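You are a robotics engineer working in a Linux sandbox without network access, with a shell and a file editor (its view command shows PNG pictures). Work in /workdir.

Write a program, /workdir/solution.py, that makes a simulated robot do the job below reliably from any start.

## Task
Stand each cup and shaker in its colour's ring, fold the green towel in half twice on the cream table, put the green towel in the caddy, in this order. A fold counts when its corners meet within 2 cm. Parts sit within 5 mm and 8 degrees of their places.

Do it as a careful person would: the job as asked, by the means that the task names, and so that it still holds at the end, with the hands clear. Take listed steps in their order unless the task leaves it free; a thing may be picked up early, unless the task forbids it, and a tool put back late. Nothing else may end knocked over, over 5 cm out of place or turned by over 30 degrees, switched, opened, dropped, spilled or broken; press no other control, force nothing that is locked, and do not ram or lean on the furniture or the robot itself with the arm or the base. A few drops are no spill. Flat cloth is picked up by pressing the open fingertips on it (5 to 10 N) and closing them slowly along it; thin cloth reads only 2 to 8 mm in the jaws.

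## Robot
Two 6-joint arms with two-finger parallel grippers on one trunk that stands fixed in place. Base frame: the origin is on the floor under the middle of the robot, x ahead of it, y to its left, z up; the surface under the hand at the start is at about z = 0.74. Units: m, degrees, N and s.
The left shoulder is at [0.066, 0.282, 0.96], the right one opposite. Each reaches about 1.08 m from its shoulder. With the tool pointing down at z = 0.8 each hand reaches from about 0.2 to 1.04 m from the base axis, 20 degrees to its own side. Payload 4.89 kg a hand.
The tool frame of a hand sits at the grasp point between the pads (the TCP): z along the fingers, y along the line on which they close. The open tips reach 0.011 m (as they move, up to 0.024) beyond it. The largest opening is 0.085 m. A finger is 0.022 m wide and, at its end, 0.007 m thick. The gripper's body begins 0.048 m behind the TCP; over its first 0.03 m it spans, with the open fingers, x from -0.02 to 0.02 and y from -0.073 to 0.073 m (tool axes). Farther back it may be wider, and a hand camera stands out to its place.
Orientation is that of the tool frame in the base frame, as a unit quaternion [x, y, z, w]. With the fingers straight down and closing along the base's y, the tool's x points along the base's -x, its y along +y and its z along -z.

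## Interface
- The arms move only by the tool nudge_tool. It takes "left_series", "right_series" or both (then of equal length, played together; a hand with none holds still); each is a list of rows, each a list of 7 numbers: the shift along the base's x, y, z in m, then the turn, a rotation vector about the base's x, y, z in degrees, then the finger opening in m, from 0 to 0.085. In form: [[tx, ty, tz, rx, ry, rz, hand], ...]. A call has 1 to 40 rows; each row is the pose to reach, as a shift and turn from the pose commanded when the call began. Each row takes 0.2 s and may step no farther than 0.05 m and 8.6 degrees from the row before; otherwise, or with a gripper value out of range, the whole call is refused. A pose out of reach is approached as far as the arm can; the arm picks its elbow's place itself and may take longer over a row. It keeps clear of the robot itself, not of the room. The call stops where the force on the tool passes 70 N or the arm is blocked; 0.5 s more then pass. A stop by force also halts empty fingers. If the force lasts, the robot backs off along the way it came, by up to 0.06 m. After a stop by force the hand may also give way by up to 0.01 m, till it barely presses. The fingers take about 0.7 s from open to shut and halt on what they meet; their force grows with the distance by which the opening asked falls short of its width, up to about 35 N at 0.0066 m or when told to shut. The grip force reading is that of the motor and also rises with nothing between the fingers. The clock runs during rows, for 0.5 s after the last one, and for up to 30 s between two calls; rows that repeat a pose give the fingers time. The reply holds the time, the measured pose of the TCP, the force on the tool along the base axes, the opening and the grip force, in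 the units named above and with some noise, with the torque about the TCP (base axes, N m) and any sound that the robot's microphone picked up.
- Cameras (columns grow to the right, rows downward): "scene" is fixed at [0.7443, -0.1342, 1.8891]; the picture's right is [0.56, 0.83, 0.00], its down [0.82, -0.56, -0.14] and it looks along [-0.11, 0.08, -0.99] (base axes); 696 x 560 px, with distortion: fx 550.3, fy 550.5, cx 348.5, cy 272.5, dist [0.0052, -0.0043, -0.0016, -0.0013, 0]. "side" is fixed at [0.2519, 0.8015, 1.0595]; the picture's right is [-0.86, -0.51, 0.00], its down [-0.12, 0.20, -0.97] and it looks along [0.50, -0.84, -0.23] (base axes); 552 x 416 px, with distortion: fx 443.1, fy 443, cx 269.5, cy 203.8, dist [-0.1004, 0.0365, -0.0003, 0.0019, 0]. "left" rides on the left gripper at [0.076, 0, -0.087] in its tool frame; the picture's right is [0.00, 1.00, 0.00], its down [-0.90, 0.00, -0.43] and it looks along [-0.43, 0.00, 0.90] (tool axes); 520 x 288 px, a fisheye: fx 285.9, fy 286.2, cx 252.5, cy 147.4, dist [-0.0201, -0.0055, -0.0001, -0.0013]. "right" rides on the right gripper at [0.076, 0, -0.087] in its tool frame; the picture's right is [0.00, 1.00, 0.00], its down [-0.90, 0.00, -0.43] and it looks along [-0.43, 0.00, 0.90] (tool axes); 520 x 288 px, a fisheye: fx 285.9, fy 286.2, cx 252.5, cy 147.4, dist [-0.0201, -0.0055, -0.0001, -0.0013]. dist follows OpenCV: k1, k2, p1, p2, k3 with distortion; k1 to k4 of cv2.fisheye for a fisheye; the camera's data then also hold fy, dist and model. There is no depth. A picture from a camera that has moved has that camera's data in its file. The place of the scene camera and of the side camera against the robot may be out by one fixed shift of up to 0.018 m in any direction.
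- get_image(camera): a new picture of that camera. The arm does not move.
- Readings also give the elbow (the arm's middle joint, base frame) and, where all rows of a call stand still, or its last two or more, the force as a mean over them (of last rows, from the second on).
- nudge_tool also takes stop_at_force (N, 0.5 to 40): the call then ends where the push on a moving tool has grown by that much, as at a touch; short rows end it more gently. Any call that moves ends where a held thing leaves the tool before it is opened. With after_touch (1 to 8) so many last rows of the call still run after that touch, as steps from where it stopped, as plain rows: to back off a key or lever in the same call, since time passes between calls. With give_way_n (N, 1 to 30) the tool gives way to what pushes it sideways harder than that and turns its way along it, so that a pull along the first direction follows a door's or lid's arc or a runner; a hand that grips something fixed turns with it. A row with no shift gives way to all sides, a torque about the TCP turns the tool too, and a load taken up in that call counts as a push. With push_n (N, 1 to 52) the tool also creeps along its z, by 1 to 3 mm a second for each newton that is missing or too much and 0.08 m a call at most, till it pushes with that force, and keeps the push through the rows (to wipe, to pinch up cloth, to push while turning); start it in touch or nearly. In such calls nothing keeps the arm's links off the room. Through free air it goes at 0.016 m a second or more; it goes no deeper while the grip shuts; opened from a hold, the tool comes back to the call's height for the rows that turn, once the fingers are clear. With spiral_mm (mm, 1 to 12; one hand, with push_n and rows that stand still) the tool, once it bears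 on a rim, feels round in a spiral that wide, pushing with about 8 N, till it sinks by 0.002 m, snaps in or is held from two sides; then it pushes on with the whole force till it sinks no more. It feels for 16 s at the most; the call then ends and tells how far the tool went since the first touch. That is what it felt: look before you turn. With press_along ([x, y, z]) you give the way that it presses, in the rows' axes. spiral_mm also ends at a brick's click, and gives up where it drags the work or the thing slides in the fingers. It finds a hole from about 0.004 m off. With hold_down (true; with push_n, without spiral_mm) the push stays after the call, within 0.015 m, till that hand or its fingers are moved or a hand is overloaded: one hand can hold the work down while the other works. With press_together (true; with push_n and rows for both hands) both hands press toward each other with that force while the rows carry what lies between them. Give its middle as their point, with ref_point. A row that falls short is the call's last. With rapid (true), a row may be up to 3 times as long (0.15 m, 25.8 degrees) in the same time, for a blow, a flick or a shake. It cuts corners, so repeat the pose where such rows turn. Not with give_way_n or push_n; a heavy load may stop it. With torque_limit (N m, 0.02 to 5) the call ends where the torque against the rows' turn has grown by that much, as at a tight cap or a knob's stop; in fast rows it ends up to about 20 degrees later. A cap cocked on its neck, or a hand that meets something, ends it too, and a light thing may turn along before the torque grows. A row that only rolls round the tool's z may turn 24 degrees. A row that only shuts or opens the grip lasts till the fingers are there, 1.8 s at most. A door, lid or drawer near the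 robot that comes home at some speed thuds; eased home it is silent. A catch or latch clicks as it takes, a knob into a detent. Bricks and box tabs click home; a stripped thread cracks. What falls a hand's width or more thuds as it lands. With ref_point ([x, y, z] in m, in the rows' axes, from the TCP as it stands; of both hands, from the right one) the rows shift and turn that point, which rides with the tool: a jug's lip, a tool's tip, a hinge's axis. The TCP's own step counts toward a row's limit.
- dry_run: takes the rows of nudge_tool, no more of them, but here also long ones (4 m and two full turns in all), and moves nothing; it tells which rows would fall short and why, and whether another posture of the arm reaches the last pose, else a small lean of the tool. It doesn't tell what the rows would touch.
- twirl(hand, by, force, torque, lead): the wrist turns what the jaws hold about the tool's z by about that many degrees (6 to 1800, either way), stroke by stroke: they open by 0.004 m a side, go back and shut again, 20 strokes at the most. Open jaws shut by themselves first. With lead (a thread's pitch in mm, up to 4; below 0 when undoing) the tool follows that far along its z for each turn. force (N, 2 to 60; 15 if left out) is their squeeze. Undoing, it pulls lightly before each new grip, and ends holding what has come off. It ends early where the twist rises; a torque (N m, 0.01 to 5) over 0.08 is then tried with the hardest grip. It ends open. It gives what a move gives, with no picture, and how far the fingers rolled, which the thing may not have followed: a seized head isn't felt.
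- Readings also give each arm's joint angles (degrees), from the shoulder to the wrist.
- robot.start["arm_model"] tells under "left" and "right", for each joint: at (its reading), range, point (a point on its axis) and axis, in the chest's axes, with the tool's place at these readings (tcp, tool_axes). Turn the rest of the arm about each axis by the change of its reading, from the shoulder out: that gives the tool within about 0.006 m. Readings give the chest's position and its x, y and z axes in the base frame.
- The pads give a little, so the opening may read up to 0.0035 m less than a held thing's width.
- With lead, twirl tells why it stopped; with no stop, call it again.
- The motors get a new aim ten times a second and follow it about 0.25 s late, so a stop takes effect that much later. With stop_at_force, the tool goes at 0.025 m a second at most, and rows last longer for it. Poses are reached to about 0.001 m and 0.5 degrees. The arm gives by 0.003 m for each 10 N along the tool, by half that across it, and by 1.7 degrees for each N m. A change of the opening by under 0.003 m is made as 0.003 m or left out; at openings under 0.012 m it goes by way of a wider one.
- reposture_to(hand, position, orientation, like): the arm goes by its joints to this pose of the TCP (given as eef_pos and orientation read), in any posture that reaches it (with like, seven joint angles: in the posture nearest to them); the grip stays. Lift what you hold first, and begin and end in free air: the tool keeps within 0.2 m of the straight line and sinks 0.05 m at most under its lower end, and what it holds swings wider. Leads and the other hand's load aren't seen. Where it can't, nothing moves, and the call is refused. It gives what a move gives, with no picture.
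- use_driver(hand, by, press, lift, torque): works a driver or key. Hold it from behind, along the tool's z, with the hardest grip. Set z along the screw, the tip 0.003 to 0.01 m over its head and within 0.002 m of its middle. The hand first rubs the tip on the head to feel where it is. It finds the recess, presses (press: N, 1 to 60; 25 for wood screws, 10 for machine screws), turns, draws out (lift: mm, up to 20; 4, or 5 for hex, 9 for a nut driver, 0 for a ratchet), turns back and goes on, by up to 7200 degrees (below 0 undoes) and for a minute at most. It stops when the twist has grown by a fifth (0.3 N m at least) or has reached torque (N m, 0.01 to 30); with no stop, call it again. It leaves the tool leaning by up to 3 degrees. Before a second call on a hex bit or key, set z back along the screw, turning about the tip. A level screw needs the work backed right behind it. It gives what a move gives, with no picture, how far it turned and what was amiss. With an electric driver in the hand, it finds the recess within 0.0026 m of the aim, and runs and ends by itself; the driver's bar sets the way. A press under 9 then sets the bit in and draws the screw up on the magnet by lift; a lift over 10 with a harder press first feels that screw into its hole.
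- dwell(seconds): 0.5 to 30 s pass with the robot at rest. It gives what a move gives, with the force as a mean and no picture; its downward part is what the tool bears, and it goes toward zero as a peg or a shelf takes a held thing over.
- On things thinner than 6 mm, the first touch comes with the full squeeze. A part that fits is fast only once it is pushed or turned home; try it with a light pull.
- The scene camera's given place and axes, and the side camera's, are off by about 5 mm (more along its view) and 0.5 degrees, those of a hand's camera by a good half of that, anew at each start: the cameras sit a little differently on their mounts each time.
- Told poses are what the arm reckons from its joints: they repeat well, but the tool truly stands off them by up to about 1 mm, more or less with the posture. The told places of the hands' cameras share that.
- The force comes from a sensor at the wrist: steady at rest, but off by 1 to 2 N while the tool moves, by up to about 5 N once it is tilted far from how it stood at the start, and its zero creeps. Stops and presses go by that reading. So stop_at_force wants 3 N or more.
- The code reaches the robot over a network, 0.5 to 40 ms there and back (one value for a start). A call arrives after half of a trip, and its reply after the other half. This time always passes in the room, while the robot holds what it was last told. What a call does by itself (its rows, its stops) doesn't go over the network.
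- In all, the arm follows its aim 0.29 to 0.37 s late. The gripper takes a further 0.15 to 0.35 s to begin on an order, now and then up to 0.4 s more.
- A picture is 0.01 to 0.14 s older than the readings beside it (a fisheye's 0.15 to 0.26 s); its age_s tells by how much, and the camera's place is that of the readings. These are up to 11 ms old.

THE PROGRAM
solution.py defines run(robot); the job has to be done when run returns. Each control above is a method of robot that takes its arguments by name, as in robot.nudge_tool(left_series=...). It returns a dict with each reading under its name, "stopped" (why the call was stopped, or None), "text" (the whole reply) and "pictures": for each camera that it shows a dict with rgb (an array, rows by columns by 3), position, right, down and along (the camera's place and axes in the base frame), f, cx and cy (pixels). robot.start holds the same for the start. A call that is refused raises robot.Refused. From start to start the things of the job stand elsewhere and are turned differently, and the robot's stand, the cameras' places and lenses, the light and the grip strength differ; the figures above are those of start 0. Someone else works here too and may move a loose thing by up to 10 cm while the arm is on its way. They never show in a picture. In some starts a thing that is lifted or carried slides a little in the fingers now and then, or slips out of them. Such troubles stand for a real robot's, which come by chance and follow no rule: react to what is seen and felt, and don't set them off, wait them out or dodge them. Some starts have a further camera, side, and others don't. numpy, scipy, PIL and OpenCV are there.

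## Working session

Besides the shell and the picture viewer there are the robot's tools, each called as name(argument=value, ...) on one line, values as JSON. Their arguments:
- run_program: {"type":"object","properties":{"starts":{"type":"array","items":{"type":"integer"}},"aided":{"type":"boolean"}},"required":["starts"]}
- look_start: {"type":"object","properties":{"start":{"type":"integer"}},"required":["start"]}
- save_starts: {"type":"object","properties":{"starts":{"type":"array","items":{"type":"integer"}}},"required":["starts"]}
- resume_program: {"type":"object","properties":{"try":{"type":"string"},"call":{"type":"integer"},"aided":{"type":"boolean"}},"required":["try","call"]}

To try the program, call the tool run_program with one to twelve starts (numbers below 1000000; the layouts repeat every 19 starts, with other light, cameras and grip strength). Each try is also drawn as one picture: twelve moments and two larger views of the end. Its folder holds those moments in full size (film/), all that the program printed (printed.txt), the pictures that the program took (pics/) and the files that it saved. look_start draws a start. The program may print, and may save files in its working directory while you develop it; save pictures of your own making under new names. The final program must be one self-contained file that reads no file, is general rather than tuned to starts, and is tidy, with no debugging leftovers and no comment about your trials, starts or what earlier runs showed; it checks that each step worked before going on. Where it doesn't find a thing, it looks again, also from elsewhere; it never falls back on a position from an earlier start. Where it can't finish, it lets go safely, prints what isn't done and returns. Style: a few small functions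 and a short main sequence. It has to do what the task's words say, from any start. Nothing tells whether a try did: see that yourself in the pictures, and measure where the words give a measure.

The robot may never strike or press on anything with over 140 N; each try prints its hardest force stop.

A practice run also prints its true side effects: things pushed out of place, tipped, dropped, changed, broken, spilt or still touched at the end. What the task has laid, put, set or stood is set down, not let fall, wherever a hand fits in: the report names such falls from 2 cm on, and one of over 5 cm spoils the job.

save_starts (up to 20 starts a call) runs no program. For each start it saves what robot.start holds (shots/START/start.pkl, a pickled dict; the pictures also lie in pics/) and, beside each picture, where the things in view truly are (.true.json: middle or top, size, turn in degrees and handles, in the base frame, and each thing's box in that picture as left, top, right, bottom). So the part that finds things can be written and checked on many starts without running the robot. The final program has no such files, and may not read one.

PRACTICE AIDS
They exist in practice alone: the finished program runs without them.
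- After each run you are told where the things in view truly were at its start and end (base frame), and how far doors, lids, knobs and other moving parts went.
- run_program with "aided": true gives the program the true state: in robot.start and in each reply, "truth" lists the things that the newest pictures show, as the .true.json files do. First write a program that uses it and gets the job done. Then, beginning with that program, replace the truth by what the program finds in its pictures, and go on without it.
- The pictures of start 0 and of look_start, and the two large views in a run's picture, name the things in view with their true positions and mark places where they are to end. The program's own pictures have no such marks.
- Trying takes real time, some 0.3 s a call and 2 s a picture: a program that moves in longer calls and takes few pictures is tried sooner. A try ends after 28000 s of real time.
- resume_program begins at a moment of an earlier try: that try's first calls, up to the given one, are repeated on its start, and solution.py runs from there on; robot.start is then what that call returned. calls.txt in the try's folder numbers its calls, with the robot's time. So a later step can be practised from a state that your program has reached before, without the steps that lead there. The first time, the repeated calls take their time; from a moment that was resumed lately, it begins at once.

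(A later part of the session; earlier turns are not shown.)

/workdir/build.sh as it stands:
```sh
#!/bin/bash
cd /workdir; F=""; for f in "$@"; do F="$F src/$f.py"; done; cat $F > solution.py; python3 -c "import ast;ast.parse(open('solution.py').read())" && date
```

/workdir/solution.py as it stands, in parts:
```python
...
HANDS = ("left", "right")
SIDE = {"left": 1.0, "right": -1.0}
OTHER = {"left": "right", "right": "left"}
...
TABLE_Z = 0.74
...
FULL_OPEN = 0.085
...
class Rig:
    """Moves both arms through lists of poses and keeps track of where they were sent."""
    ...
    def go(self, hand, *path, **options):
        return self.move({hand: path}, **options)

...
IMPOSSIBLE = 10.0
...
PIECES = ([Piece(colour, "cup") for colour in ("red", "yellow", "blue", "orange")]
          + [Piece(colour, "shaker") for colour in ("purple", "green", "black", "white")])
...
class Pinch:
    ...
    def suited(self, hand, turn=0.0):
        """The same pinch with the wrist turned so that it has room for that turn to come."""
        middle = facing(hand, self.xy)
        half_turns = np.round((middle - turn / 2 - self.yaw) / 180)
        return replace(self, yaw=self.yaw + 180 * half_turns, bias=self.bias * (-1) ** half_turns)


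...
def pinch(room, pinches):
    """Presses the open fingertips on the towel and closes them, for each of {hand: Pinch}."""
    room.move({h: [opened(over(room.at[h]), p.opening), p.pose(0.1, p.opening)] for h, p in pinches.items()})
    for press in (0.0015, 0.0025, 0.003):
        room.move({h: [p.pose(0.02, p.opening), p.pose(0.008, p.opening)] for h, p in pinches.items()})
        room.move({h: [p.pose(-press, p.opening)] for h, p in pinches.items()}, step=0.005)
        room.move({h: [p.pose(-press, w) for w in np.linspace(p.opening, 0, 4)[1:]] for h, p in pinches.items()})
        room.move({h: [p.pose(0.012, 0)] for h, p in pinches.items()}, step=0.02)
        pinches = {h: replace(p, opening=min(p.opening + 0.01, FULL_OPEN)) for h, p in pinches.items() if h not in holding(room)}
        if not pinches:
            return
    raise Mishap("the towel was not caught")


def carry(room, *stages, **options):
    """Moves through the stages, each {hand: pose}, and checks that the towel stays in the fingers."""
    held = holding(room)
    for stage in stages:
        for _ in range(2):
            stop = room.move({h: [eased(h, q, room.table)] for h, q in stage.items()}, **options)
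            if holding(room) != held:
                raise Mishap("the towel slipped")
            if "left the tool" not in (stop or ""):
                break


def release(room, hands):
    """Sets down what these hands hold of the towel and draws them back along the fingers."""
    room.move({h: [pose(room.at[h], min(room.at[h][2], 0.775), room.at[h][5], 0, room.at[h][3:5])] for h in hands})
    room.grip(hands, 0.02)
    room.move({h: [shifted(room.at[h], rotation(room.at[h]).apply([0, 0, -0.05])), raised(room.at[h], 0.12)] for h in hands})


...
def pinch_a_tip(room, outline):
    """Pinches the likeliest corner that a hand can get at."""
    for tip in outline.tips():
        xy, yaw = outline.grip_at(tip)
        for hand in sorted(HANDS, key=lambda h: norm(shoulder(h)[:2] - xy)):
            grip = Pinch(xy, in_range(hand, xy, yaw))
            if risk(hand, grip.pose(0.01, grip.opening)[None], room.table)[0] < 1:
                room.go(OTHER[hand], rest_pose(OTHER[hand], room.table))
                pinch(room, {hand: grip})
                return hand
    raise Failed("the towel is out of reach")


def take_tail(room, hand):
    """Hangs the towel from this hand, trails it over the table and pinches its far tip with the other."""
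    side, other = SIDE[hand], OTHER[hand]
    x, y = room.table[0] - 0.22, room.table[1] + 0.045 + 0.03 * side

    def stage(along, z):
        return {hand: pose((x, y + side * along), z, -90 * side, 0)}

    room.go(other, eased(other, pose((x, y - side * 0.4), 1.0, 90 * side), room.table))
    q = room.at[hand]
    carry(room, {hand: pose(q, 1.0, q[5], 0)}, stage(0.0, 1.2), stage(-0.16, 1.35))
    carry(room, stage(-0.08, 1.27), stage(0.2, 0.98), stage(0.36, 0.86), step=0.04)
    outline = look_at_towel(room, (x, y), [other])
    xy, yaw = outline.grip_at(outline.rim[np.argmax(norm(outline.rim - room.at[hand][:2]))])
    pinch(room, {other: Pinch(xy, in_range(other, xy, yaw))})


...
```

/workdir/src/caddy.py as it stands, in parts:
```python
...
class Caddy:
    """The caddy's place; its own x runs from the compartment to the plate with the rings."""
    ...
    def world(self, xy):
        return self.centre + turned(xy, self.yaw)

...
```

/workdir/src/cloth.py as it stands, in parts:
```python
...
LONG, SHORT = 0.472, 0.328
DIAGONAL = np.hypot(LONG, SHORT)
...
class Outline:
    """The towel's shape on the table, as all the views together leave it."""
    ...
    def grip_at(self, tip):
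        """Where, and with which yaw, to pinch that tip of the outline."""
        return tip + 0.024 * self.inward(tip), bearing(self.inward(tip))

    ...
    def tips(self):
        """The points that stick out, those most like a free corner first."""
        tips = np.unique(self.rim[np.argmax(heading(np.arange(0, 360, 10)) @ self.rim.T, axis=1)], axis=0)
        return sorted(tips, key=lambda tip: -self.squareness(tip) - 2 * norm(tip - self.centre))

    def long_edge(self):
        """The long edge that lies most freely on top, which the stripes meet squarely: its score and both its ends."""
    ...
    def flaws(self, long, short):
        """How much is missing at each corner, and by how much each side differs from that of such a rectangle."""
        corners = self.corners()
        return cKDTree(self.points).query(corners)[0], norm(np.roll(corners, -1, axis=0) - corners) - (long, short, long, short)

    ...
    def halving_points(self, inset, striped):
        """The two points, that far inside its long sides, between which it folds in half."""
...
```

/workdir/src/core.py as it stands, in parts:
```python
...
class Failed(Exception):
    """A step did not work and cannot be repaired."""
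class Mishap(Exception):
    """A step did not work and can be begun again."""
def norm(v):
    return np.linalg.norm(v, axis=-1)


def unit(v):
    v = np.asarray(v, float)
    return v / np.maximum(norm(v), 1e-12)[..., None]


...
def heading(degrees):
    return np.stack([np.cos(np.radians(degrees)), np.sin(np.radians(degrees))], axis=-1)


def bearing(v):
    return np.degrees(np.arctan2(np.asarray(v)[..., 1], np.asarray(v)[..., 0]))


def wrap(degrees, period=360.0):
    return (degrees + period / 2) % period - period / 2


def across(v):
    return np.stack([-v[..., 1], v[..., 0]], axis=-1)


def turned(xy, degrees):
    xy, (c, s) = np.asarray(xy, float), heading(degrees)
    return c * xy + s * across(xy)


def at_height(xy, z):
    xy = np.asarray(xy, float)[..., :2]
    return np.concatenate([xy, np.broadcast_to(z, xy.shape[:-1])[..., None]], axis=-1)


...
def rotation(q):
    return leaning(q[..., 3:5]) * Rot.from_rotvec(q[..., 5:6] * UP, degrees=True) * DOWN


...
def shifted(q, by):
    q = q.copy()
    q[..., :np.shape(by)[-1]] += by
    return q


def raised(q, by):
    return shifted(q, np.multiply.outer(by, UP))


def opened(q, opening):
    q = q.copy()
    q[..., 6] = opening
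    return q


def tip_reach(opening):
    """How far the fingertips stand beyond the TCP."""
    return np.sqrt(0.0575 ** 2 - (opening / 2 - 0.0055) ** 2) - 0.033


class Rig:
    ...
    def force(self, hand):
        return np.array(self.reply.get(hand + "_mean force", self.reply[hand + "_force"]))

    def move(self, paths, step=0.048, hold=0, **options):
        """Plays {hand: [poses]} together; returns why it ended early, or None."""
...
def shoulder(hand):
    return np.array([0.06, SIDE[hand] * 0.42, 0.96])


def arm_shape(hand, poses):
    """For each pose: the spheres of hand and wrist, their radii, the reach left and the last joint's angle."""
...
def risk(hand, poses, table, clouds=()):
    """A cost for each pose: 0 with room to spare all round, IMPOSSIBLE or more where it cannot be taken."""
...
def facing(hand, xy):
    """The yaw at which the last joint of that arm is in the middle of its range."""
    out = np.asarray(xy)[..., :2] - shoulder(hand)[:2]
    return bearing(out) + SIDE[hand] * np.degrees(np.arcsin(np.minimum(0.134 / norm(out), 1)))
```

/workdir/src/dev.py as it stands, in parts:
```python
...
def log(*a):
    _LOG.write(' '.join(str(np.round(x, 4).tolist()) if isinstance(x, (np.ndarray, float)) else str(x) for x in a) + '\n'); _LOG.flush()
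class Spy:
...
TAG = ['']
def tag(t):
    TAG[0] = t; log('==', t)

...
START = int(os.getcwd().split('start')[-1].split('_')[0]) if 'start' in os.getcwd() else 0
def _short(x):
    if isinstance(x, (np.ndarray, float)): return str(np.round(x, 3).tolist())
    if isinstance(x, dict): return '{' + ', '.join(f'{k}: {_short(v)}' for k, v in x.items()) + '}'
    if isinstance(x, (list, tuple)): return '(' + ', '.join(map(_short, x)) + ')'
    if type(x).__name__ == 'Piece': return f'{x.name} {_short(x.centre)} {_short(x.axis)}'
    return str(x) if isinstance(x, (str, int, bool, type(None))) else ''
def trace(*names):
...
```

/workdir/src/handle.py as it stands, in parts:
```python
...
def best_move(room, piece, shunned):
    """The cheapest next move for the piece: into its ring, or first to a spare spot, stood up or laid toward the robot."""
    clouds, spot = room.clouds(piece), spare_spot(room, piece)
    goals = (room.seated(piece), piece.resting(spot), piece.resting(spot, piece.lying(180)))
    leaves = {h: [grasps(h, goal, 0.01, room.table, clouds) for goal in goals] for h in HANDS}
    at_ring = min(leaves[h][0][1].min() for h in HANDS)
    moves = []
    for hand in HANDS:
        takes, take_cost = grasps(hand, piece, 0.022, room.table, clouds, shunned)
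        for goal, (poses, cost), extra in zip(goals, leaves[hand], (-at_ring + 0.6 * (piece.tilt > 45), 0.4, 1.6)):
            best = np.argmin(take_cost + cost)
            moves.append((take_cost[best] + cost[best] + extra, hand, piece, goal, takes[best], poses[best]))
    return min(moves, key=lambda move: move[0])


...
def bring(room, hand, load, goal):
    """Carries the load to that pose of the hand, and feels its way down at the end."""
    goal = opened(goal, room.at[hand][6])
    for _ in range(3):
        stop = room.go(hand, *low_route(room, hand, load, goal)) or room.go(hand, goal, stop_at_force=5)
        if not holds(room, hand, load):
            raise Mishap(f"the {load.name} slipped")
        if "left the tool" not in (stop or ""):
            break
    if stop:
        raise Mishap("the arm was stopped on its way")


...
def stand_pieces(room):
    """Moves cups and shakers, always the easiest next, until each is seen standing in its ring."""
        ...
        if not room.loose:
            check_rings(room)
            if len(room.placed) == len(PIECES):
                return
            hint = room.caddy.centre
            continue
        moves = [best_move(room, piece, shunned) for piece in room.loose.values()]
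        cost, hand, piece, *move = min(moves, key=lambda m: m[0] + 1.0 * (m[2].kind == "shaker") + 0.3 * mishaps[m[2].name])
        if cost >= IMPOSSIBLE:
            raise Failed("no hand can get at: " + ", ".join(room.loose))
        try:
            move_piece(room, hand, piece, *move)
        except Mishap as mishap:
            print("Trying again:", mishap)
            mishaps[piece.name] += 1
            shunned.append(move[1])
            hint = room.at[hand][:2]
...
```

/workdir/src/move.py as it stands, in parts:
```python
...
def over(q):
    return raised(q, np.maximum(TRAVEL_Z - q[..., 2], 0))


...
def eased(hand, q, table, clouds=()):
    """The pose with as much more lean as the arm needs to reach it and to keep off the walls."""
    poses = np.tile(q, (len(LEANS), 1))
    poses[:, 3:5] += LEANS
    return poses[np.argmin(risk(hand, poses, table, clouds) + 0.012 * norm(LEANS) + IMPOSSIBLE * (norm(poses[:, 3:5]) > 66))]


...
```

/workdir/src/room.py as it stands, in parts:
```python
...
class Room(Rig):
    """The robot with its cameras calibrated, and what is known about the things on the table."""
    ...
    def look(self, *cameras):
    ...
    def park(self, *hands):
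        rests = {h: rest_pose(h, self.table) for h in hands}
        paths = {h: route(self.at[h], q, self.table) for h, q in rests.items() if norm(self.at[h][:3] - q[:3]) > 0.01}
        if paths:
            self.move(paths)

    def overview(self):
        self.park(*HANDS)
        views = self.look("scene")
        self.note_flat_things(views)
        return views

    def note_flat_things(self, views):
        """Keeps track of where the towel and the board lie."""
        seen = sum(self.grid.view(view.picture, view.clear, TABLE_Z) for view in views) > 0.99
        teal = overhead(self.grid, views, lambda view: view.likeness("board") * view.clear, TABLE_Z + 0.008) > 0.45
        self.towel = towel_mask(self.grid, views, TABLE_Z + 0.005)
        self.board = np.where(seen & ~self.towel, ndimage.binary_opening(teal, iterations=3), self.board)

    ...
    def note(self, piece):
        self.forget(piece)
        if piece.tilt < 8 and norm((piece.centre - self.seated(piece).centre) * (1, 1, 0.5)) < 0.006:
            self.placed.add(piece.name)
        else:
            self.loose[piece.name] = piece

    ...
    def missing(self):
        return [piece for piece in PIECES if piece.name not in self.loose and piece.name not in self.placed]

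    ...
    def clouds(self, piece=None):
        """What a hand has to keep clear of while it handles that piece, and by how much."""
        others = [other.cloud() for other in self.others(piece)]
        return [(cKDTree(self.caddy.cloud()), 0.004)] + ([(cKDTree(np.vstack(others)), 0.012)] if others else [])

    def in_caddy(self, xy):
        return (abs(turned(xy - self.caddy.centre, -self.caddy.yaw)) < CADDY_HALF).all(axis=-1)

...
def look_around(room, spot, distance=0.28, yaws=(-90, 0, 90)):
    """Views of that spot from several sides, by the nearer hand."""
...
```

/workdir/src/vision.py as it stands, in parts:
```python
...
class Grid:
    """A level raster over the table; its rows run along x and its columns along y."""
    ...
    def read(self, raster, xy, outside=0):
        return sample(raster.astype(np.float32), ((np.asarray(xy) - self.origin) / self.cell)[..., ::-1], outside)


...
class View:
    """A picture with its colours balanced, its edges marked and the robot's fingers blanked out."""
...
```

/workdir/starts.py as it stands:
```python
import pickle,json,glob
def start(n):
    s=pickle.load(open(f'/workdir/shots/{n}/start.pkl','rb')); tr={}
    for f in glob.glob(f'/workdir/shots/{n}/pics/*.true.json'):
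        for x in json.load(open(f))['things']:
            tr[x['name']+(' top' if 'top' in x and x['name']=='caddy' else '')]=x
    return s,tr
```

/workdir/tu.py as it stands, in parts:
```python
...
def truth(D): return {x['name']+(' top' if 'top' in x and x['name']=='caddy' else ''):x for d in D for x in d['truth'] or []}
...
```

```bash
cd /workdir && python3 - <<'E'
s=open('src/handle.py').read()
s=s.replace('''    moves = []
    for hand in HANDS:''','''    waiting = IMPOSSIBLE * (at_ring > IMPOSSIBLE and not room.in_caddy(piece.centre[:2]))
    extras = (3.0 * (piece.tilt > 45) - min(at_ring, 5), 0.4 + waiting, 1.6 + waiting)
    moves = []
    for hand in HANDS:''').replace("zip(goals, leaves[hand], (-at_ring + 0.6 * (piece.tilt > 45), 0.4, 1.6))","zip(goals, leaves[hand], extras)")
s=s.replace("waiting = IMPOSSIBLE * (at_ring","waiting = IMPOSSIBLE * (at_ring")
s=s.replace("if cost >= IMPOSSIBLE:","if cost >= IMPOSSIBLE - 5 * room.in_caddy(move[0].centre[:2]):")
open('src/handle.py','w').write(s)
E
cat > src/towel.py <<'E'


# ---------------------------------------------------------------- holding the towel

PRESS = 7.0


@dataclass(frozen=True)
class Pinch:
    """Where the fingers meet on the cloth; they close across the yaw."""
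    xy: np.ndarray
    yaw: float
    opening: float = 0.05

    def pose(self, height):
        return pose(self.xy, TABLE_Z + tip_reach(self.opening) + height, self.yaw, self.opening)

    def suited(self, hand, turn=0.0):
        """The same pinch with the wrist turned so that it has room for that turn to come."""
        return replace(self, yaw=self.yaw + 180 * np.round((facing(hand, self.xy) - turn / 2 - self.yaw) / 180))

    def possible(self, room, hand):
        floor = 0.012 if room.in_caddy(self.xy) else 0.006
        return risk(hand, self.pose(floor)[None], room.table, room.clouds())[0] < 3


def holding(room):
    return [h for h in HANDS if room.at[h][6] == 0 and room.width(h) > 0.0005]


def press(room, pinches):
    """Lowers the open fingertips until each hand presses on the cloth with about PRESS."""
    room.move({h: [p.pose(0.045)] for h, p in pinches.items()}, hold=2)
    free = {h: room.force(h)[2] for h in pinches}
    room.move({h: [p.pose(0.001)] for h, p in pinches.items()}, step=0.005, stop_at_force=5)
    for _ in range(12):
        excess = {h: room.force(h)[2] - free[h] - PRESS for h in pinches}
        if max(map(abs, excess.values())) < 1.8:
            return
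        room.move({h: [raised(room.at[h], 0.0003 * e)] for h, e in excess.items()})


def pinch(room, pinches):
    """Presses the open fingertips on the towel and closes them slowly along it, for each of {hand: Pinch}."""
    if not all(p.possible(room, h) for h, p in pinches.items()):
        raise Mishap("the towel lies where it cannot be pinched")
    room.park(*(h for h in HANDS if h not in pinches and h not in holding(room) and len(holding(room)) == 0))
    if room.move({h: [opened(over(room.at[h]), p.opening), p.pose(0.14)] for h, p in pinches.items()}):
        raise Mishap("the arms were stopped on their way")
    for _ in range(3):
        press(room, pinches)
        widths = {h: np.linspace(p.opening, 0, 6) for h, p in pinches.items()}
        rises = {h: tip_reach((w[1:] + w[:-1]) / 2) - tip_reach(w[0]) for h, w in widths.items()}
        room.move({h: [opened(raised(room.at[h], z), w) for z, w in zip(rises[h], widths[h][1:])] for h in pinches})
        room.move({h: [raised(room.at[h], 0.015)] for h in pinches}, step=0.02)
        pinches = {h: replace(p, opening=min(p.opening + 0.015, FULL_OPEN)) for h, p in pinches.items() if h not in holding(room)}
        if not pinches:
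            return
    raise Mishap("the towel was not caught")


def carry(room, *stages, **options):
    """Moves through the stages, each {hand: pose}, and checks that the towel stays in the fingers."""
    held = holding(room)
    for stage in stages:
        for _ in range(2):
            stop = room.move({h: [eased(h, q, room.table)] for h, q in stage.items()}, **options)
            if holding(room) != held:
                raise Mishap("the towel slipped")
            if "left the tool" not in (stop or ""):
                break


def release(room, hands, z=0.775):
    """Sets down what these hands hold of the towel and draws them back along the fingers."""
    room.move({h: [raised(room.at[h], min(z - room.at[h][2], 0))] for h in hands}, step=0.02, stop_at_force=8)
    room.grip(hands, 0.02)
    room.move({h: [shifted(room.at[h], rotation(room.at[h]).apply([0, 0, -0.05])), raised(room.at[h], 0.12)] for h in hands})


def between(room):
    return room.at["left"][:2] - room.at["right"][:2]


def abreast(way):
    """The bearing from the right hand to the left when they stand in a line across that way."""
    return (way + 90) % 180


def share_out(grips, way):
    """Gives two pinches to the hands, with the wrists ready to turn them abreast of that way."""
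    right, left = sorted(grips, key=lambda grip: grip.xy @ heading(abreast(way)))
    turn = wrap(abreast(way) - bearing(left.xy - right.xy))
    return {"left": left.suited("left", turn), "right": right.suited("right", turn)}


def pair(room, centre, z, way=180.0, span=None, lean=0.0):
    """Both hands about that centre, abreast of that way, turned with their line and leaning that way."""
    turn = wrap(abreast(way) - bearing(between(room)))
    half = heading(abreast(way)) * (span or norm(between(room))) / 2
    return {h: pose(centre + SIDE[h] * half, z, room.at[h][5] + turn, 0, lean * heading(way)) for h in HANDS}


def stretch(room, most, z, slack):
    """Draws the hands apart until the towel is taut, and eases it by slack; tells how far apart they came."""
    centre = work_spot(room) - (0.03, 0)
    carry(room, pair(room, centre, z, span=norm(between(room)) - 0.015))
    carry(room, pair(room, centre, z, span=most), step=0.003, stop_at_force=4)
    span = norm(between(room))
    carry(room, pair(room, centre, z, span=span - slack))
    return span


def shake(room, way, stroke):
    held = {h: room.at[h] for h in holding(room)}
    room.move({h: [shifted(q, by * heading(way)) for by in (stroke, 0) * 3] for h, q in held.items()},
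              step=0.13, hold=3, rapid=True)
    if holding(room) != list(held):
        raise Mishap("the towel slipped")


def lay(room, depth, centre, way, lean=0.0, stroke=0.0):
    """Hangs the towel between the hands, shakes it, trails it that way onto the table about that centre and lets go."""
    def stage(back, z, lean=0.0):
        return pair(room, centre + (depth / 2 - back) * heading(way), z, way, lean=lean)

    top = TABLE_Z + depth + 0.07
    carry(room, {h: raised(room.at[h], max(top - 0.06 - room.at[h][2], 0)) for h in HANDS}, stage(depth + 0.06, top))
    if stroke:
        shake(room, way, stroke)
    carry(room, stage(depth - 0.02, top - 0.08), stage(0.07, 0.82, lean), stage(0, 0.775, lean), step=0.035)
    release(room, HANDS)


# ---------------------------------------------------------------- spreading the towel

def work_spot(room):
    return np.array([max(room.table[0] - 0.15, 0.48), room.table[1] + 0.045])


def free_place(room, depth, width, ways, wish=None):
    """Where, and which of these ways, to lay a rectangle of cloth so that it is clear of the other things."""
    wish = work_spot(room) if wish is None else wish
    centres = Grid(wish, 0.12, 0.01).xy.reshape(-1, 2)
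    points = Grid((0, 0), 0.5, 0.1).xy.reshape(-1, 2) * (depth, width)
    clearance = room.clearance()
    merit = [np.minimum(room.grid.read(clearance, centres[:, None] + turned(points, way), -0.1).min(axis=1), 0.035)
             - 0.1 * norm(centres - wish) - 0.0005 * abs(way - ways[0]) for way in ways]
    way, centre = np.unravel_index(np.argmax(merit), np.shape(merit))
    return centres[centre], ways[way]


def look_at_towel(room, xy, hands=HANDS):
    xy = np.clip(xy, (0.33, room.table[1] - 0.2), room.table + (0.2, 0.35))
    room.move({h: [over(room.at[h]), eased(h, pose(xy + (0, SIDE[h] * 0.17), 1.06, -90 * SIDE[h]), room.table)] for h in hands})
    views = room.look(*hands)
    room.note_flat_things(views)
    return Outline(views, room.table)


def find_towel(room):
    return look_at_towel(room, Outline(room.overview(), room.table).centre)


def pinch_a_tip(room, outline):
    """Pinches the likeliest corner that a hand can get at, or else any part of the towel."""
    inner = outline.points[np.argsort(norm(outline.points - outline.centre))[::200]]
    for xy, yaw in [outline.grip_at(tip) for tip in outline.tips()] + [(xy, 0.0) for xy in inner]:
        for hand in sorted(HANDS, key=lambda h: norm(shoulder(h)[:2] - xy)):
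            grip = Pinch(xy, yaw, 0.062).suited(hand)
            if grip.possible(room, hand):
                return pinch(room, {hand: grip})
    raise Failed("the towel is out of reach")


def take_tail(room, hand):
    """Hangs the towel from this hand, trails it over the table and pinches its far tip with the other."""
    side, other = SIDE[hand], OTHER[hand]
    x, y = max(room.table[0] - 0.22, 0.39), room.table[1] + 0.045 + 0.03 * side

    def stage(along, z):
        return {hand: pose((x, y + side * along), z, -90 * side, 0)}

    room.go(other, over(room.at[other]), eased(other, pose((x, y - side * 0.4), 1.0, 90 * side), room.table))
    q = room.at[hand]
    carry(room, {hand: pose(q, 1.12, q[5], 0)}, stage(0.0, 1.25), stage(-0.16, 1.35))
    carry(room, stage(-0.08, 1.27), stage(0.2, 0.98), stage(0.36, 0.86), step=0.04)
    outline = look_at_towel(room, (x, y), [other])
    xy, yaw = outline.grip_at(outline.rim[np.argmax(norm(outline.rim - room.at[hand][:2]))])
    pinch(room, {other: Pinch(xy, yaw, 0.062).suited(other)})


def lay_by_diagonal(room):
    """From one hand's hold on the towel, gets two opposite corners and lays it down doubled between them."""
    hand = holding(room)[0]
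    for last in (False, False, False, True):
        take_tail(room, hand)
        if stretch(room, DIAGONAL, 0.87, 0.015) > DIAGONAL - 0.065 or last:
            break
        release(room, [hand], 0.8)
        hand = OTHER[hand]
    centre = free_place(room, 0.27, 0.42, [180])[0]
    lay(room, 0.27, centre, 180, stroke=0.12)
    return centre


def corner_pinches(a, b):
    """Pinches for both ends of a long edge that has the cloth on its left."""
    along = unit(b - a)
    inwards = [unit(across(along) + along), unit(across(along) - along)]
    return share_out([Pinch(corner + CORNER_INSET * d, bearing(d)) for corner, d in zip((a, b), inwards)], 180)


CORNER_INSET = 0.015


def lay_by_edge(room, pinches):
    """Lifts the towel by the corners of a long edge and lays it out flat."""
    pinch(room, pinches)
    carry(room, {h: raised(room.at[h], 0.2) for h in HANDS})
    stretch(room, LONG - 0.01, 1.05, 0.004)
    centre, way = free_place(room, SHORT, LONG, [180, 190, 170, 200, 160, 210, 150])
    lay(room, SHORT - 0.015, centre, way, stroke=0.12)
    return centre


def spread(room, outline, by_edge):
    """One step toward a flat towel; returns where it lies then."""
    score, a, b = outline.long_edge()
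    if by_edge and score > 0.6:
        pinches = corner_pinches(a, b)
        if all(p.possible(room, h) for h, p in pinches.items()):
            return lay_by_edge(room, pinches)
    pinch_a_tip(room, outline)
    return lay_by_diagonal(room)


# ---------------------------------------------------------------- folding the towel and putting it away

SIZES = ((LONG, SHORT), (SHORT, LONG / 2), (LONG / 2, SHORT / 2))
FOLD = [dict(way=135, opening=0.05, inset=0.018, stroke=0.0), dict(way=180, opening=0.06, inset=0.02, stroke=0.0)]
STOW = dict(opening=0.06, inset=0.02, hang=False, z=0.81)


def fold(room, outline, folds):
    """Lifts the towel by both ends of its halving line, so that it hangs doubled, and lays it down again."""
    how = FOLD[folds]
    a, b = outline.halving_points(how["inset"], striped=folds == 0)
    pinch(room, share_out([Pinch(a, bearing(b - a), how["opening"]), Pinch(b, bearing(a - b), how["opening"])], how["way"]))
    depth, width = SIZES[folds][0] / 2, SIZES[folds][1]
    wish = np.maximum(work_spot(room) - folds * np.array([0.07, 0.04]), (0.45 if how["way"] == 180 else 0.41, -1))
    centre = free_place(room, depth, width, [how["way"]], wish)[0]
    lay(room, depth - 0.01, centre, how["way"], 45, how["stroke"])
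    return centre


def stow(room, outline):
    """Draws the folded towel by one corner over the caddy's wall into the compartment."""
    corners, half = outline.corners(), np.array(SIZES[2][::-1]) * (0.5, -0.5)
    way = room.caddy.yaw + bearing(half)
    lead = 2 * int((corners[2] - corners[0]) @ heading(way) > 0)
    inward = unit(unit(corners[lead + 1] - corners[lead]) + unit(corners[lead - 1] - corners[lead]))
    turn = wrap(way - bearing(corners[lead] - corners[lead - 2]))
    grip = Pinch(corners[lead] + STOW["inset"] * inward, bearing(inward), STOW["opening"]).suited("right", turn)
    pinch(room, {"right": grip})
    end = room.caddy.world(COMPARTMENT + half) + (0.006 - STOW["inset"]) * heading(way)

    def stage(back, z):
        return {"right": pose(end - back * heading(way), z, grip.yaw + turn, 0)}

    if STOW["hang"]:
        carry(room, {"right": raised(room.at["right"], 0.28)}, stage(0.32, 1.08))
        carry(room, stage(0.25, 1.02), stage(0.06, 0.83), stage(0, 0.785), step=0.03)
    else:
        carry(room, stage(0.37, STOW["z"]), stage(0.12, STOW["z"]), stage(0, 0.785), step=0.02)
    release(room, ["right"], 0.785)


def is_shaped(outline, folds, tolerance):
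    """Whether the outline is the rectangle that the towel makes when folded that often."""
    gaps, errors = outline.flaws(*SIZES[folds])
    return gaps.max() < tolerance and -2 * tolerance < errors.min() and errors.max() < 1.5 * tolerance \
        and abs(outline.area / np.prod(SIZES[folds]) - 1.02) < 5 * tolerance + 0.03 * folds
E
cat > src/exp8.py <<'E'
trace('pinch', 'find_towel', 'pinch_a_tip', 'take_tail', 'stretch', 'lay_by_edge', 'lay_by_diagonal', 'fold', 'stow', 'is_shaped',
      'locate_caddy', 'locate_pieces', 'move_piece', 'take', 'look_closely', 'bring', 'insert', 'set_down', 'look_in_hand', 'put_aside', 'check_rings')
NAMES = {'red cup': 'red picnic cup', 'yellow cup': 'yellow picnic cup', 'blue cup': 'blue picnic cup', 'orange cup': 'orange picnic cup',
         'white shaker': 'salt shaker', 'black shaker': 'pepper shaker', 'green shaker': 'herb shaker', 'purple shaker': 'spice shaker'}
def tc(room): return np.array(room.robot.truth['green towel']['own_corners'])[:, :2]
_find = find_piece
def find_piece(p, *a):
    r = _find(p, *a); log('FIND', _short(r)); return r
V = START % 12
FOLD[0].update(way=(135, 315)[V % 2], opening=(0.04, 0.06)[V // 2 % 2], stroke=(0, 0.07)[V // 4 % 2])
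FOLD[1].update(way=(180, 0)[V % 2], opening=(0.05, 0.065, 0.08)[V % 3], inset=(0.02, 0.035)[V // 6], stroke=(0, 0.05)[V // 4 % 2])
STOW.update(hang=V % 6 in (4, 5), z=(0.81, 0.84)[V // 6], inset=(0.02, 0.03)[V // 2 % 2])
def towel(room):
    folds, spot, edges, k, t0 = 0, None, 0, 0, room.reply['t']
    while room.reply['t'] < t0 + 400:
        try:
            TAG[0] = 'T'
            if holding(room): spot = lay_by_diagonal(room)
            o = find_towel(room) if spot is None else look_at_towel(room, spot); c = tc(room)
            log('STATE', folds, 'area %.2f' % (o.area / np.prod(SIZES[folds])), *[np.round(x * 1e3) for x in o.flaws(*SIZES[folds])],
                'true', np.round(1e3 * (norm(c - np.roll(c, -1, 0)) - (LONG, SHORT, LONG, SHORT), np.array([c[0] - c[1], c[3] - c[2]]).ravel(), (c - c.mean(0)).ravel())[folds]))
            if not is_shaped(o, folds, (0.013 + 0.002 * k, 0.03, 0.04)[folds]):
                k += o.area > 0.9 * LONG * SHORT; edges = (edges + 1) * (o.area > 0.45 * LONG * SHORT); folds = 0
                spot = spread(room, o, edges % 4 != 3 or o.area > 0.8 * LONG * SHORT)
            elif folds < 2: spot = fold(room, o, folds); folds += 1
            else:
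                stow(room, o); tag('T end'); look_around(room, room.caddy.world(COMPARTMENT), 0.28, [0]); c = tc(room); log('STOW', np.round(1e3 * (c - c.mean(0)).ravel())); return
        except Mishap as e:
            log('MISHAP', e); spot = None; folds = 0
            if len(holding(room)) == 2: room.grip(['right'], 0.03)
            for h in HANDS:
                if h not in holding(room): room.go(h, opened(over(room.at[h]), 0.06))
def run(robot):
    room = Room(Spy(robot)); log(FOLD, STOW)
    for step in (stand_pieces, towel):
        try: TAG[0] = 'P'; step(room); log('DONE', step.__name__, room.reply['t'])
        except Exception as e:
            log('FAILED', traceback.format_exc()); print('failed', repr(e)[:80])
            room.move({h: [opened(over(room.at[h]), 0.085)] for h in HANDS})
    room.park(*HANDS)
E
./build.sh core vision pieces caddy move plan room handle cloth towel dev exp8
```

```text
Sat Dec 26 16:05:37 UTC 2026
```

```bash
cd /workdir && cat > hookp.py <<'E'
import time
_play=Rig.play; BAD=[]
def play(s,hands,rows,options):
    for i,h in enumerate(hands):
        c,rad,reach,roll=arm_shape(h,rows[:,i]); x,y,z=np.moveaxis(c-at_height(s.table,TABLE_Z),-1,0); wall=(np.minimum(0.4-x,y+0.6)-rad).min()
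        if wall<0.005 or reach.min()<0.002 or reach.max()>0.66 or roll.max()>168: BAD.append('%s %s wall %.3f reach %.3f %.3f roll %.0f %s'%(TAG[0][-30:],h,wall,reach.min(),reach.max(),roll.max(),np.round(rows[-1,i],2)))
    return _play(s,hands,rows,options)
Rig.play=play
Room.look=lambda s,*c:[View(s.robot.start['pictures']['scene'],s.white['scene'])]
Caddy.fitted=lambda s,v:(s,1.0)
def locate_caddy(room):
    room.overview(); room.caddy=Caddy(room.table+(0.065,-0.39),0.0); room.rings=dict(zip([p.name for p in PIECES],[0,1,2,3,7,6,5,4])); look_around(room,room.caddy.world(RINGS.mean(0)),0.25,[0])
def run(robot):
    global locate_pieces,look_closely,look_in_hand,holds,move_piece,check_rings
    room=Room(Spy(robot)); tr=room.robot.truth; seq=[]
    def locate_pieces(room,hint):
        if hint is None and room.missing():
            look_around(room,room.table+(0.08,0.39))
            for p in room.missing():
                if NAMES[p.name] not in tr: room.placed.add(p.name); continue
                x=tr[NAMES[p.name]]; c=np.array(x['centre']); d=c[:2]-tr['cup board']['centre'][:2]; a=max(x['yaw']+90*np.arange(4),key=lambda a:heading(a)@(d*(0.5,1)))
                room.note(replace(p,centre=c,axis=at_height(heading(a)*np.sin(np.radians(x['tilt'])),np.cos(np.radians(x['tilt'])))))
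    look_closely=lambda r,h,p:p; look_in_hand=lambda r,h,l:(l,r.look(h)[0]); holds=lambda *a:True
    def check_rings(room): look_around(room,room.caddy.world(RINGS.mean(0)),0.2)
    mp=move_piece
    def move_piece(room,hand,piece,goal,a,b):
        seq.append('%s%s>%s(%.0f,%.0f)'%(hand[0].upper(),piece.colour[:3],'R' if room.in_caddy(goal.centre[:2]) else 's' if goal.tilt<5 else 'LIE',norm(a[3:5]),norm(b[3:5]))); mp(room,hand,piece,goal,a,b)
    t=time.time()
    try: stand_pieces(room)
    except Failed as e: print('FAILED',e)
    print(START,*seq,'t=%.0f real %.0f'%(room.reply['t'],time.time()-t)); [print('   ',b) for b in BAD[:4]]
E
for n in 0 3; do python3 t_fake.py $n "$(cat hookp.py)"; done
```

```text
0 Ryel>R(22,22) Rora>R(38,37) Lred>s(0,0) Rred>R(0,0) Lblu>s(8,7) Rblu>R(15,15) Rgre>R(22,23) Rpur>R(37,37) Rbla>R(45,45) Rwhi>s(45,45) Rwhi>R(0,0) t=274 real 15
3 Rora>R(30,30) Ryel>R(14,30) Rred>R(42,52) Lblu>s(0,0) Rblu>R(15,15) Rwhi>R(0,0) Rbla>R(30,30) Rgre>s(45,45) Rgre>R(15,15) Rpur>s(45,45) Rpur>R(30,30) t=275 real 14
```

```bash
cd /workdir && ls && wc -l src/*.py && cat build.sh && cat src/core.py src/move.py
```

```text
build.sh
calib011.pkl
claim
head.py
hookp.py
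lib.py
mont.py
pics
runs
shots
shots.py
solution.py
src
start0
starts.py
sumlog.py
t_cad.py
t_col.py
t_dbg.py
t_dims.py
t_dims2.py
t_edge.py
t_fake.py
t_find.py
t_fing.py
t_flat.py
t_hue.py
t_m.py
t_o.py
t_plan.py
t_ring.py
t_start.py
t_stripe.py
t_table.py
truth.txt
tu.py
tw.py
v
    67 src/caddy.py
   113 src/cloth.py
   241 src/core.py
    58 src/dev.py
    46 src/exp1.py
    60 src/exp2.py
   100 src/exp3.py
    44 src/exp4.py
    41 src/exp5.py
    41 src/exp6.py
    60 src/exp7.py
    40 src/exp8.py
   216 src/handle.py
    43 src/move.py
   199 src/pieces.py
    31 src/plan.py
   143 src/room.py
   283 src/towel.py
   240 src/vision.py
  2066 total
#!/bin/bash
cd /workdir; F=""; for f in "$@"; do F="$F src/$f.py"; done; cat $F > solution.py; python3 -c "import ast;ast.parse(open('solution.py').read())" && date
"""Stands the cups and shakers in their rings, folds the towel twice and lays it in the caddy."""
from collections import Counter
from copy import copy
from dataclasses import dataclass, replace

import cv2
import numpy as np
from scipy import ndimage
from scipy.optimize import linear_sum_assignment
from scipy.spatial import cKDTree
from scipy.spatial.transform import Rotation as Rot

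HANDS = ("left", "right")
SIDE = {"left": 1.0, "right": -1.0}
OTHER = {"left": "right", "right": "left"}
UP = np.array([0.0, 0.0, 1.0])
TABLE_Z = 0.74
TABLE_HALF = np.array([0.4, 0.6])
FULL_OPEN = 0.085


class Failed(Exception):
    """A step did not work and cannot be repaired."""


class Mishap(Exception):
    """A step did not work and can be begun again."""


def norm(v):
    return np.linalg.norm(v, axis=-1)


def unit(v):
    v = np.asarray(v, float)
    return v / np.maximum(norm(v), 1e-12)[..., None]


def dot(a, b):
    return (a * b).sum(axis=-1)


def heading(degrees):
    return np.stack([np.cos(np.radians(degrees)), np.sin(np.radians(degrees))], axis=-1)


def bearing(v):
    return np.degrees(np.arctan2(np.asarray(v)[..., 1], np.asarray(v)[..., 0]))


def wrap(degrees, period=360.0):
    return (degrees + period / 2) % period - period / 2


def across(v):
    return np.stack([-v[..., 1], v[..., 0]], axis=-1)


def turned(xy, degrees):
    xy, (c, s) = np.asarray(xy, float), heading(degrees)
    return c * xy + s * across(xy)


def at_height(xy, z):
    xy = np.asarray(xy, float)[..., :2]
    return np.concatenate([xy, np.broadcast_to(z, xy.shape[:-1])[..., None]], axis=-1)


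# ---------------------------------------------------------------- arms
# A pose is [x, y, z, lean_x, lean_y, yaw, opening]: the tool hangs straight down, is turned by
# yaw about the vertical, and then its wrist leans toward (lean_x, lean_y) by that many degrees.

DOWN = Rot.from_quat([0, 1, 0, 0])


def pose(xy, z, yaw=0.0, opening=FULL_OPEN, lean=(0.0, 0.0)):
    return np.array([xy[0], xy[1], z, lean[0], lean[1], yaw, opening], float)


def leaning(lean):
    return Rot.from_rotvec(at_height(across(lean), 0.0), degrees=True)


def rotation(q):
    return leaning(q[..., 3:5]) * Rot.from_rotvec(q[..., 5:6] * UP, degrees=True) * DOWN


def pose_of(position, turn, opening, near_yaw=0.0):
    back = -turn.apply(UP)
    lean = unit(back[..., :2]) * np.degrees(np.arccos(np.clip(back[..., 2:], -1, 1)))
    yaw = near_yaw + wrap(bearing((leaning(-lean) * turn).apply([-1, 0, 0])) - near_yaw)
    return np.concatenate([position, lean, np.stack(np.broadcast_arrays(yaw, opening), axis=-1)], axis=-1)


def shifted(q, by):
    q = q.copy()
    q[..., :np.shape(by)[-1]] += by
    return q


def raised(q, by):
    return shifted(q, np.multiply.outer(by, UP))


def opened(q, opening):
    q = q.copy()
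    q[..., 6] = opening
    return q


def tip_reach(opening):
    """How far the fingertips stand beyond the TCP."""
    return np.sqrt(0.0575 ** 2 - (opening / 2 - 0.0055) ** 2) - 0.033


class Rig:
    """Moves both arms through lists of poses and keeps track of where they were sent."""

    def __init__(self, robot):
        self.robot = robot
        self.reply = robot.start
        self.at = {h: pose((0, 0), 0, opening=min(robot.start[h + "_width"], FULL_OPEN)) for h in HANDS}
        self.at = {h: self.measured(h) for h in HANDS}

    def measured(self, hand):
        turn = Rot.from_quat(self.reply[hand + "_orientation"])
        return pose_of(self.reply[hand + "_eef_pos"], turn, self.at[hand][6], self.at[hand][5])

    def width(self, hand):
        return self.reply[hand + "_width"]

    def force(self, hand):
        return np.array(self.reply.get(hand + "_mean force", self.reply[hand + "_force"]))

    def move(self, paths, step=0.048, hold=0, **options):
        """Plays {hand: [poses]} together; returns why it ended early, or None."""
        hands = list(paths)
        last, rows = np.array([self.at[h] for h in hands]), []
        for i in range(max(len(path) for path in paths.values())):
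            goal = np.array([paths[h][min(i, len(paths[h]) - 1)] for h in hands])
            d = goal - last
            n = max(norm(d[:, :3]).max() / step, np.hypot(norm(d[:, 3:5]), 1.3 * d[:, 5]).max() / 8.3, 1)
            n = int(np.ceil(n - 1e-6))
            rows += [last + d * k / n for k in range(1, n + 1)]
            last = goal
        rows += rows[-1:] * hold
        while rows:
            swing = [abs(row - rows[0])[:, 3:6].sum(axis=1).max() for row in rows[:40]]
            count = next((i for i, s in enumerate(swing) if s > 160), len(swing))
            stop = self.play(hands, np.array(rows[:count]), options)
            if stop:
                return stop
            rows = rows[count:]
        return None

    def play(self, hands, rows, options):
        series = {}
        for i, h in enumerate(hands):
            turns = (rotation(rows[:, i]) * rotation(self.at[h]).inv()).as_rotvec(degrees=True)
            series[h + "_series"] = np.column_stack(
                [rows[:, i, :3] - self.at[h][:3], turns, np.clip(rows[:, i, 6], 0, FULL_OPEN)]).tolist()
        try:
            self.reply = self.robot.nudge_tool(**series, **options)
        except self.robot.Refused as refusal:
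            return f"refused: {refusal}"
        stop = self.reply["stopped"]
        for i, h in enumerate(hands):
            self.at[h] = rows[np.argmin(norm(rows[:, i, :3] - self.reply[h + "_eef_pos"])) if stop else -1, i].copy()
            self.at[h][6] = rows[-1, i, 6]
            real = self.measured(h)
            off = norm(real[:3] - self.at[h][:3])
            if off > 0.008 or (rotation(real) * rotation(self.at[h]).inv()).magnitude() > 0.07:
                stop = stop or "fell short"
            if stop or (off > 0.0007 and norm(self.force(h)) < 3):
                self.at[h] = real
        return stop

    def go(self, hand, *path, **options):
        return self.move({hand: path}, **options)

    def grip(self, hands, opening):
        self.move({h: [opened(self.at[h], opening)] for h in hands})

    def pictures(self, *cameras):
        self.reply = self.robot.dwell(seconds=0.5)
        return [self.robot.get_image(camera=camera)["pictures"][camera] for camera in cameras]


def hand_spheres(opening):
    """Spheres (x, y, z, radius in the tool frame) that enclose fingers, palm, camera and wrist."""
    half, tip = opening / 2, tip_reach(opening)
    finger = [(x, half + r, tip - back, r) for x in (-0.007, 0.007)
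              for back, r in ((0.004, 0.004), (0.016, 0.005), (0.03, 0.007))]
    finger += [(0, half + 0.013, tip - 0.046, 0.015), (0, 0.03 + 0.55 * half, -0.068, 0.021)]
    body = [(0, 0, -0.09, 0.04), (0, 0, -0.14, 0.042), (0, 0, -0.19, 0.046), (0, 0, -0.255, 0.06),
            (0.082, 0, -0.1, 0.027), (0.05, 0, -0.12, 0.025)]
    return np.array(finger + [(x, -y, z, r) for x, y, z, r in finger] + body)


def shoulder(hand):
    return np.array([0.06, SIDE[hand] * 0.42, 0.96])


def arm_shape(hand, poses):
    """For each pose: the spheres of hand and wrist, their radii, the reach left and the last joint's angle."""
    axes = rotation(poses).as_matrix()
    wrist = poses[:, :3] - 0.242 * axes[:, :, 2]
    out = (wrist - shoulder(hand))[:, :2]
    swing = bearing(out) + SIDE[hand] * np.degrees(np.arcsin(np.minimum(0.134 / norm(out), 1)))
    lateral = at_height(across(heading(swing)), 0.0)
    ahead = unit(np.cross(axes[:, :, 2], lateral))
    knee = wrist - 0.1 * ahead
    forearm = knee + SIDE[hand] * 0.127 * lateral
    local = hand_spheres(poses[0, 6])
    centres = np.concatenate([poses[:, None, :3] + np.einsum("nij,kj->nki", axes, local[:, :3]),
                              np.stack([knee, forearm, forearm + SIDE[hand] * 0.02 * lateral], axis=1)], axis=1)
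    roll = np.degrees(np.arccos(np.clip(-dot(axes[:, :, 0], ahead), -1, 1)))
    return (centres, np.append(local[:, 3], [0.06, 0.06, 0.05]), 0.817 - norm(forearm - shoulder(hand)),
            np.maximum(roll, abs(poses[:, 5] - swing)))


IMPOSSIBLE = 10.0


def risk(hand, poses, table, clouds=()):
    """A cost for each pose: 0 with room to spare all round, IMPOSSIBLE or more where it cannot be taken."""
    centres, radii, reach, roll = arm_shape(hand, poses)
    x, y, z = np.moveaxis(centres - at_height(table, TABLE_Z), -1, 0)
    walls = (np.minimum(TABLE_HALF[0] - x, y + TABLE_HALF[1]) - radii).min(axis=1)
    floor = (z - radii - 0.08 * (y > TABLE_HALF[1])).min(axis=1)
    margins = [(walls - 0.005) / 0.06, floor / 0.004, (reach - 0.004) / 0.035, (0.655 - reach) / 0.025, (168 - roll) / 20]
    for tree, wanted in clouds:
        margins.append((tree.query(centres, distance_upper_bound=0.1)[0] - radii).min(axis=1) / wanted)
    lack = np.clip(1 - np.array(margins), 0, 5)
    return (lack ** 2).sum(axis=0) + IMPOSSIBLE * (lack > 1).any(axis=0)


def facing(hand, xy):
    """The yaw at which the last joint of that arm is in the middle of its range."""
    out = np.asarray(xy)[..., :2] - shoulder(hand)[:2]
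    return bearing(out) + SIDE[hand] * np.degrees(np.arcsin(np.minimum(0.134 / norm(out), 1)))


# ---------------------------------------------------------------- getting about

TRAVEL_Z = 0.905


def over(q):
    return raised(q, np.maximum(TRAVEL_Z - q[..., 2], 0))


def route(start, goal, table):
    """Up, away from the walls, across and down."""
    def inside(q):
        xy = np.minimum(np.maximum(q[:2], table + (-1, 0.19 - TABLE_HALF[1])), table + (TABLE_HALF[0] - 0.17, 1))
        return shifted(q, xy - q[:2])
    if abs(goal[5] - start[5]) < 10 and norm(goal[:2] - start[:2]) < 0.05:
        return [goal]
    return [over(start), inside(over(start)), inside(over(goal)), over(goal), goal]


LEANS = np.array([(0, 0)] + [tilt * heading(a) for tilt in range(5, 70, 5) for a in range(0, 360, 15)])


def eased(hand, q, table, clouds=()):
    """The pose with as much more lean as the arm needs to reach it and to keep off the walls."""
    poses = np.tile(q, (len(LEANS), 1))
    poses[:, 3:5] += LEANS
    return poses[np.argmin(risk(hand, poses, table, clouds) + 0.012 * norm(LEANS) + IMPOSSIBLE * (norm(poses[:, 3:5]) > 66))]


def rest_pose(hand, table):
    return pose((0.42, table[1] + {"left": 0.48, "right": -0.32}[hand]), 1.0)


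def view_pose(hand, target, distance, yaw, table):
    """A safe pose from which the hand's camera has the target in the clear part of its picture."""
    leans = [(0, 0)] + [tilt * heading(a) for tilt in (10, 20, 30, 40) for a in range(0, 360, 30)]
    poses = np.array([pose(target, 0, yaw, FULL_OPEN, lean) for lean in leans])
    poses[:, :3] = target + rotation(poses).apply([0.15 * distance - 0.01, 0, -distance])
    poses[:, 5] = facing(hand, target) + np.clip(wrap(yaw - facing(hand, target)), -145, 145)
    cost = risk(hand, poses, table) + 0.01 * norm(poses[:, 3:5])
    return poses[np.argmin(cost)] if cost.min() < IMPOSSIBLE else None
```

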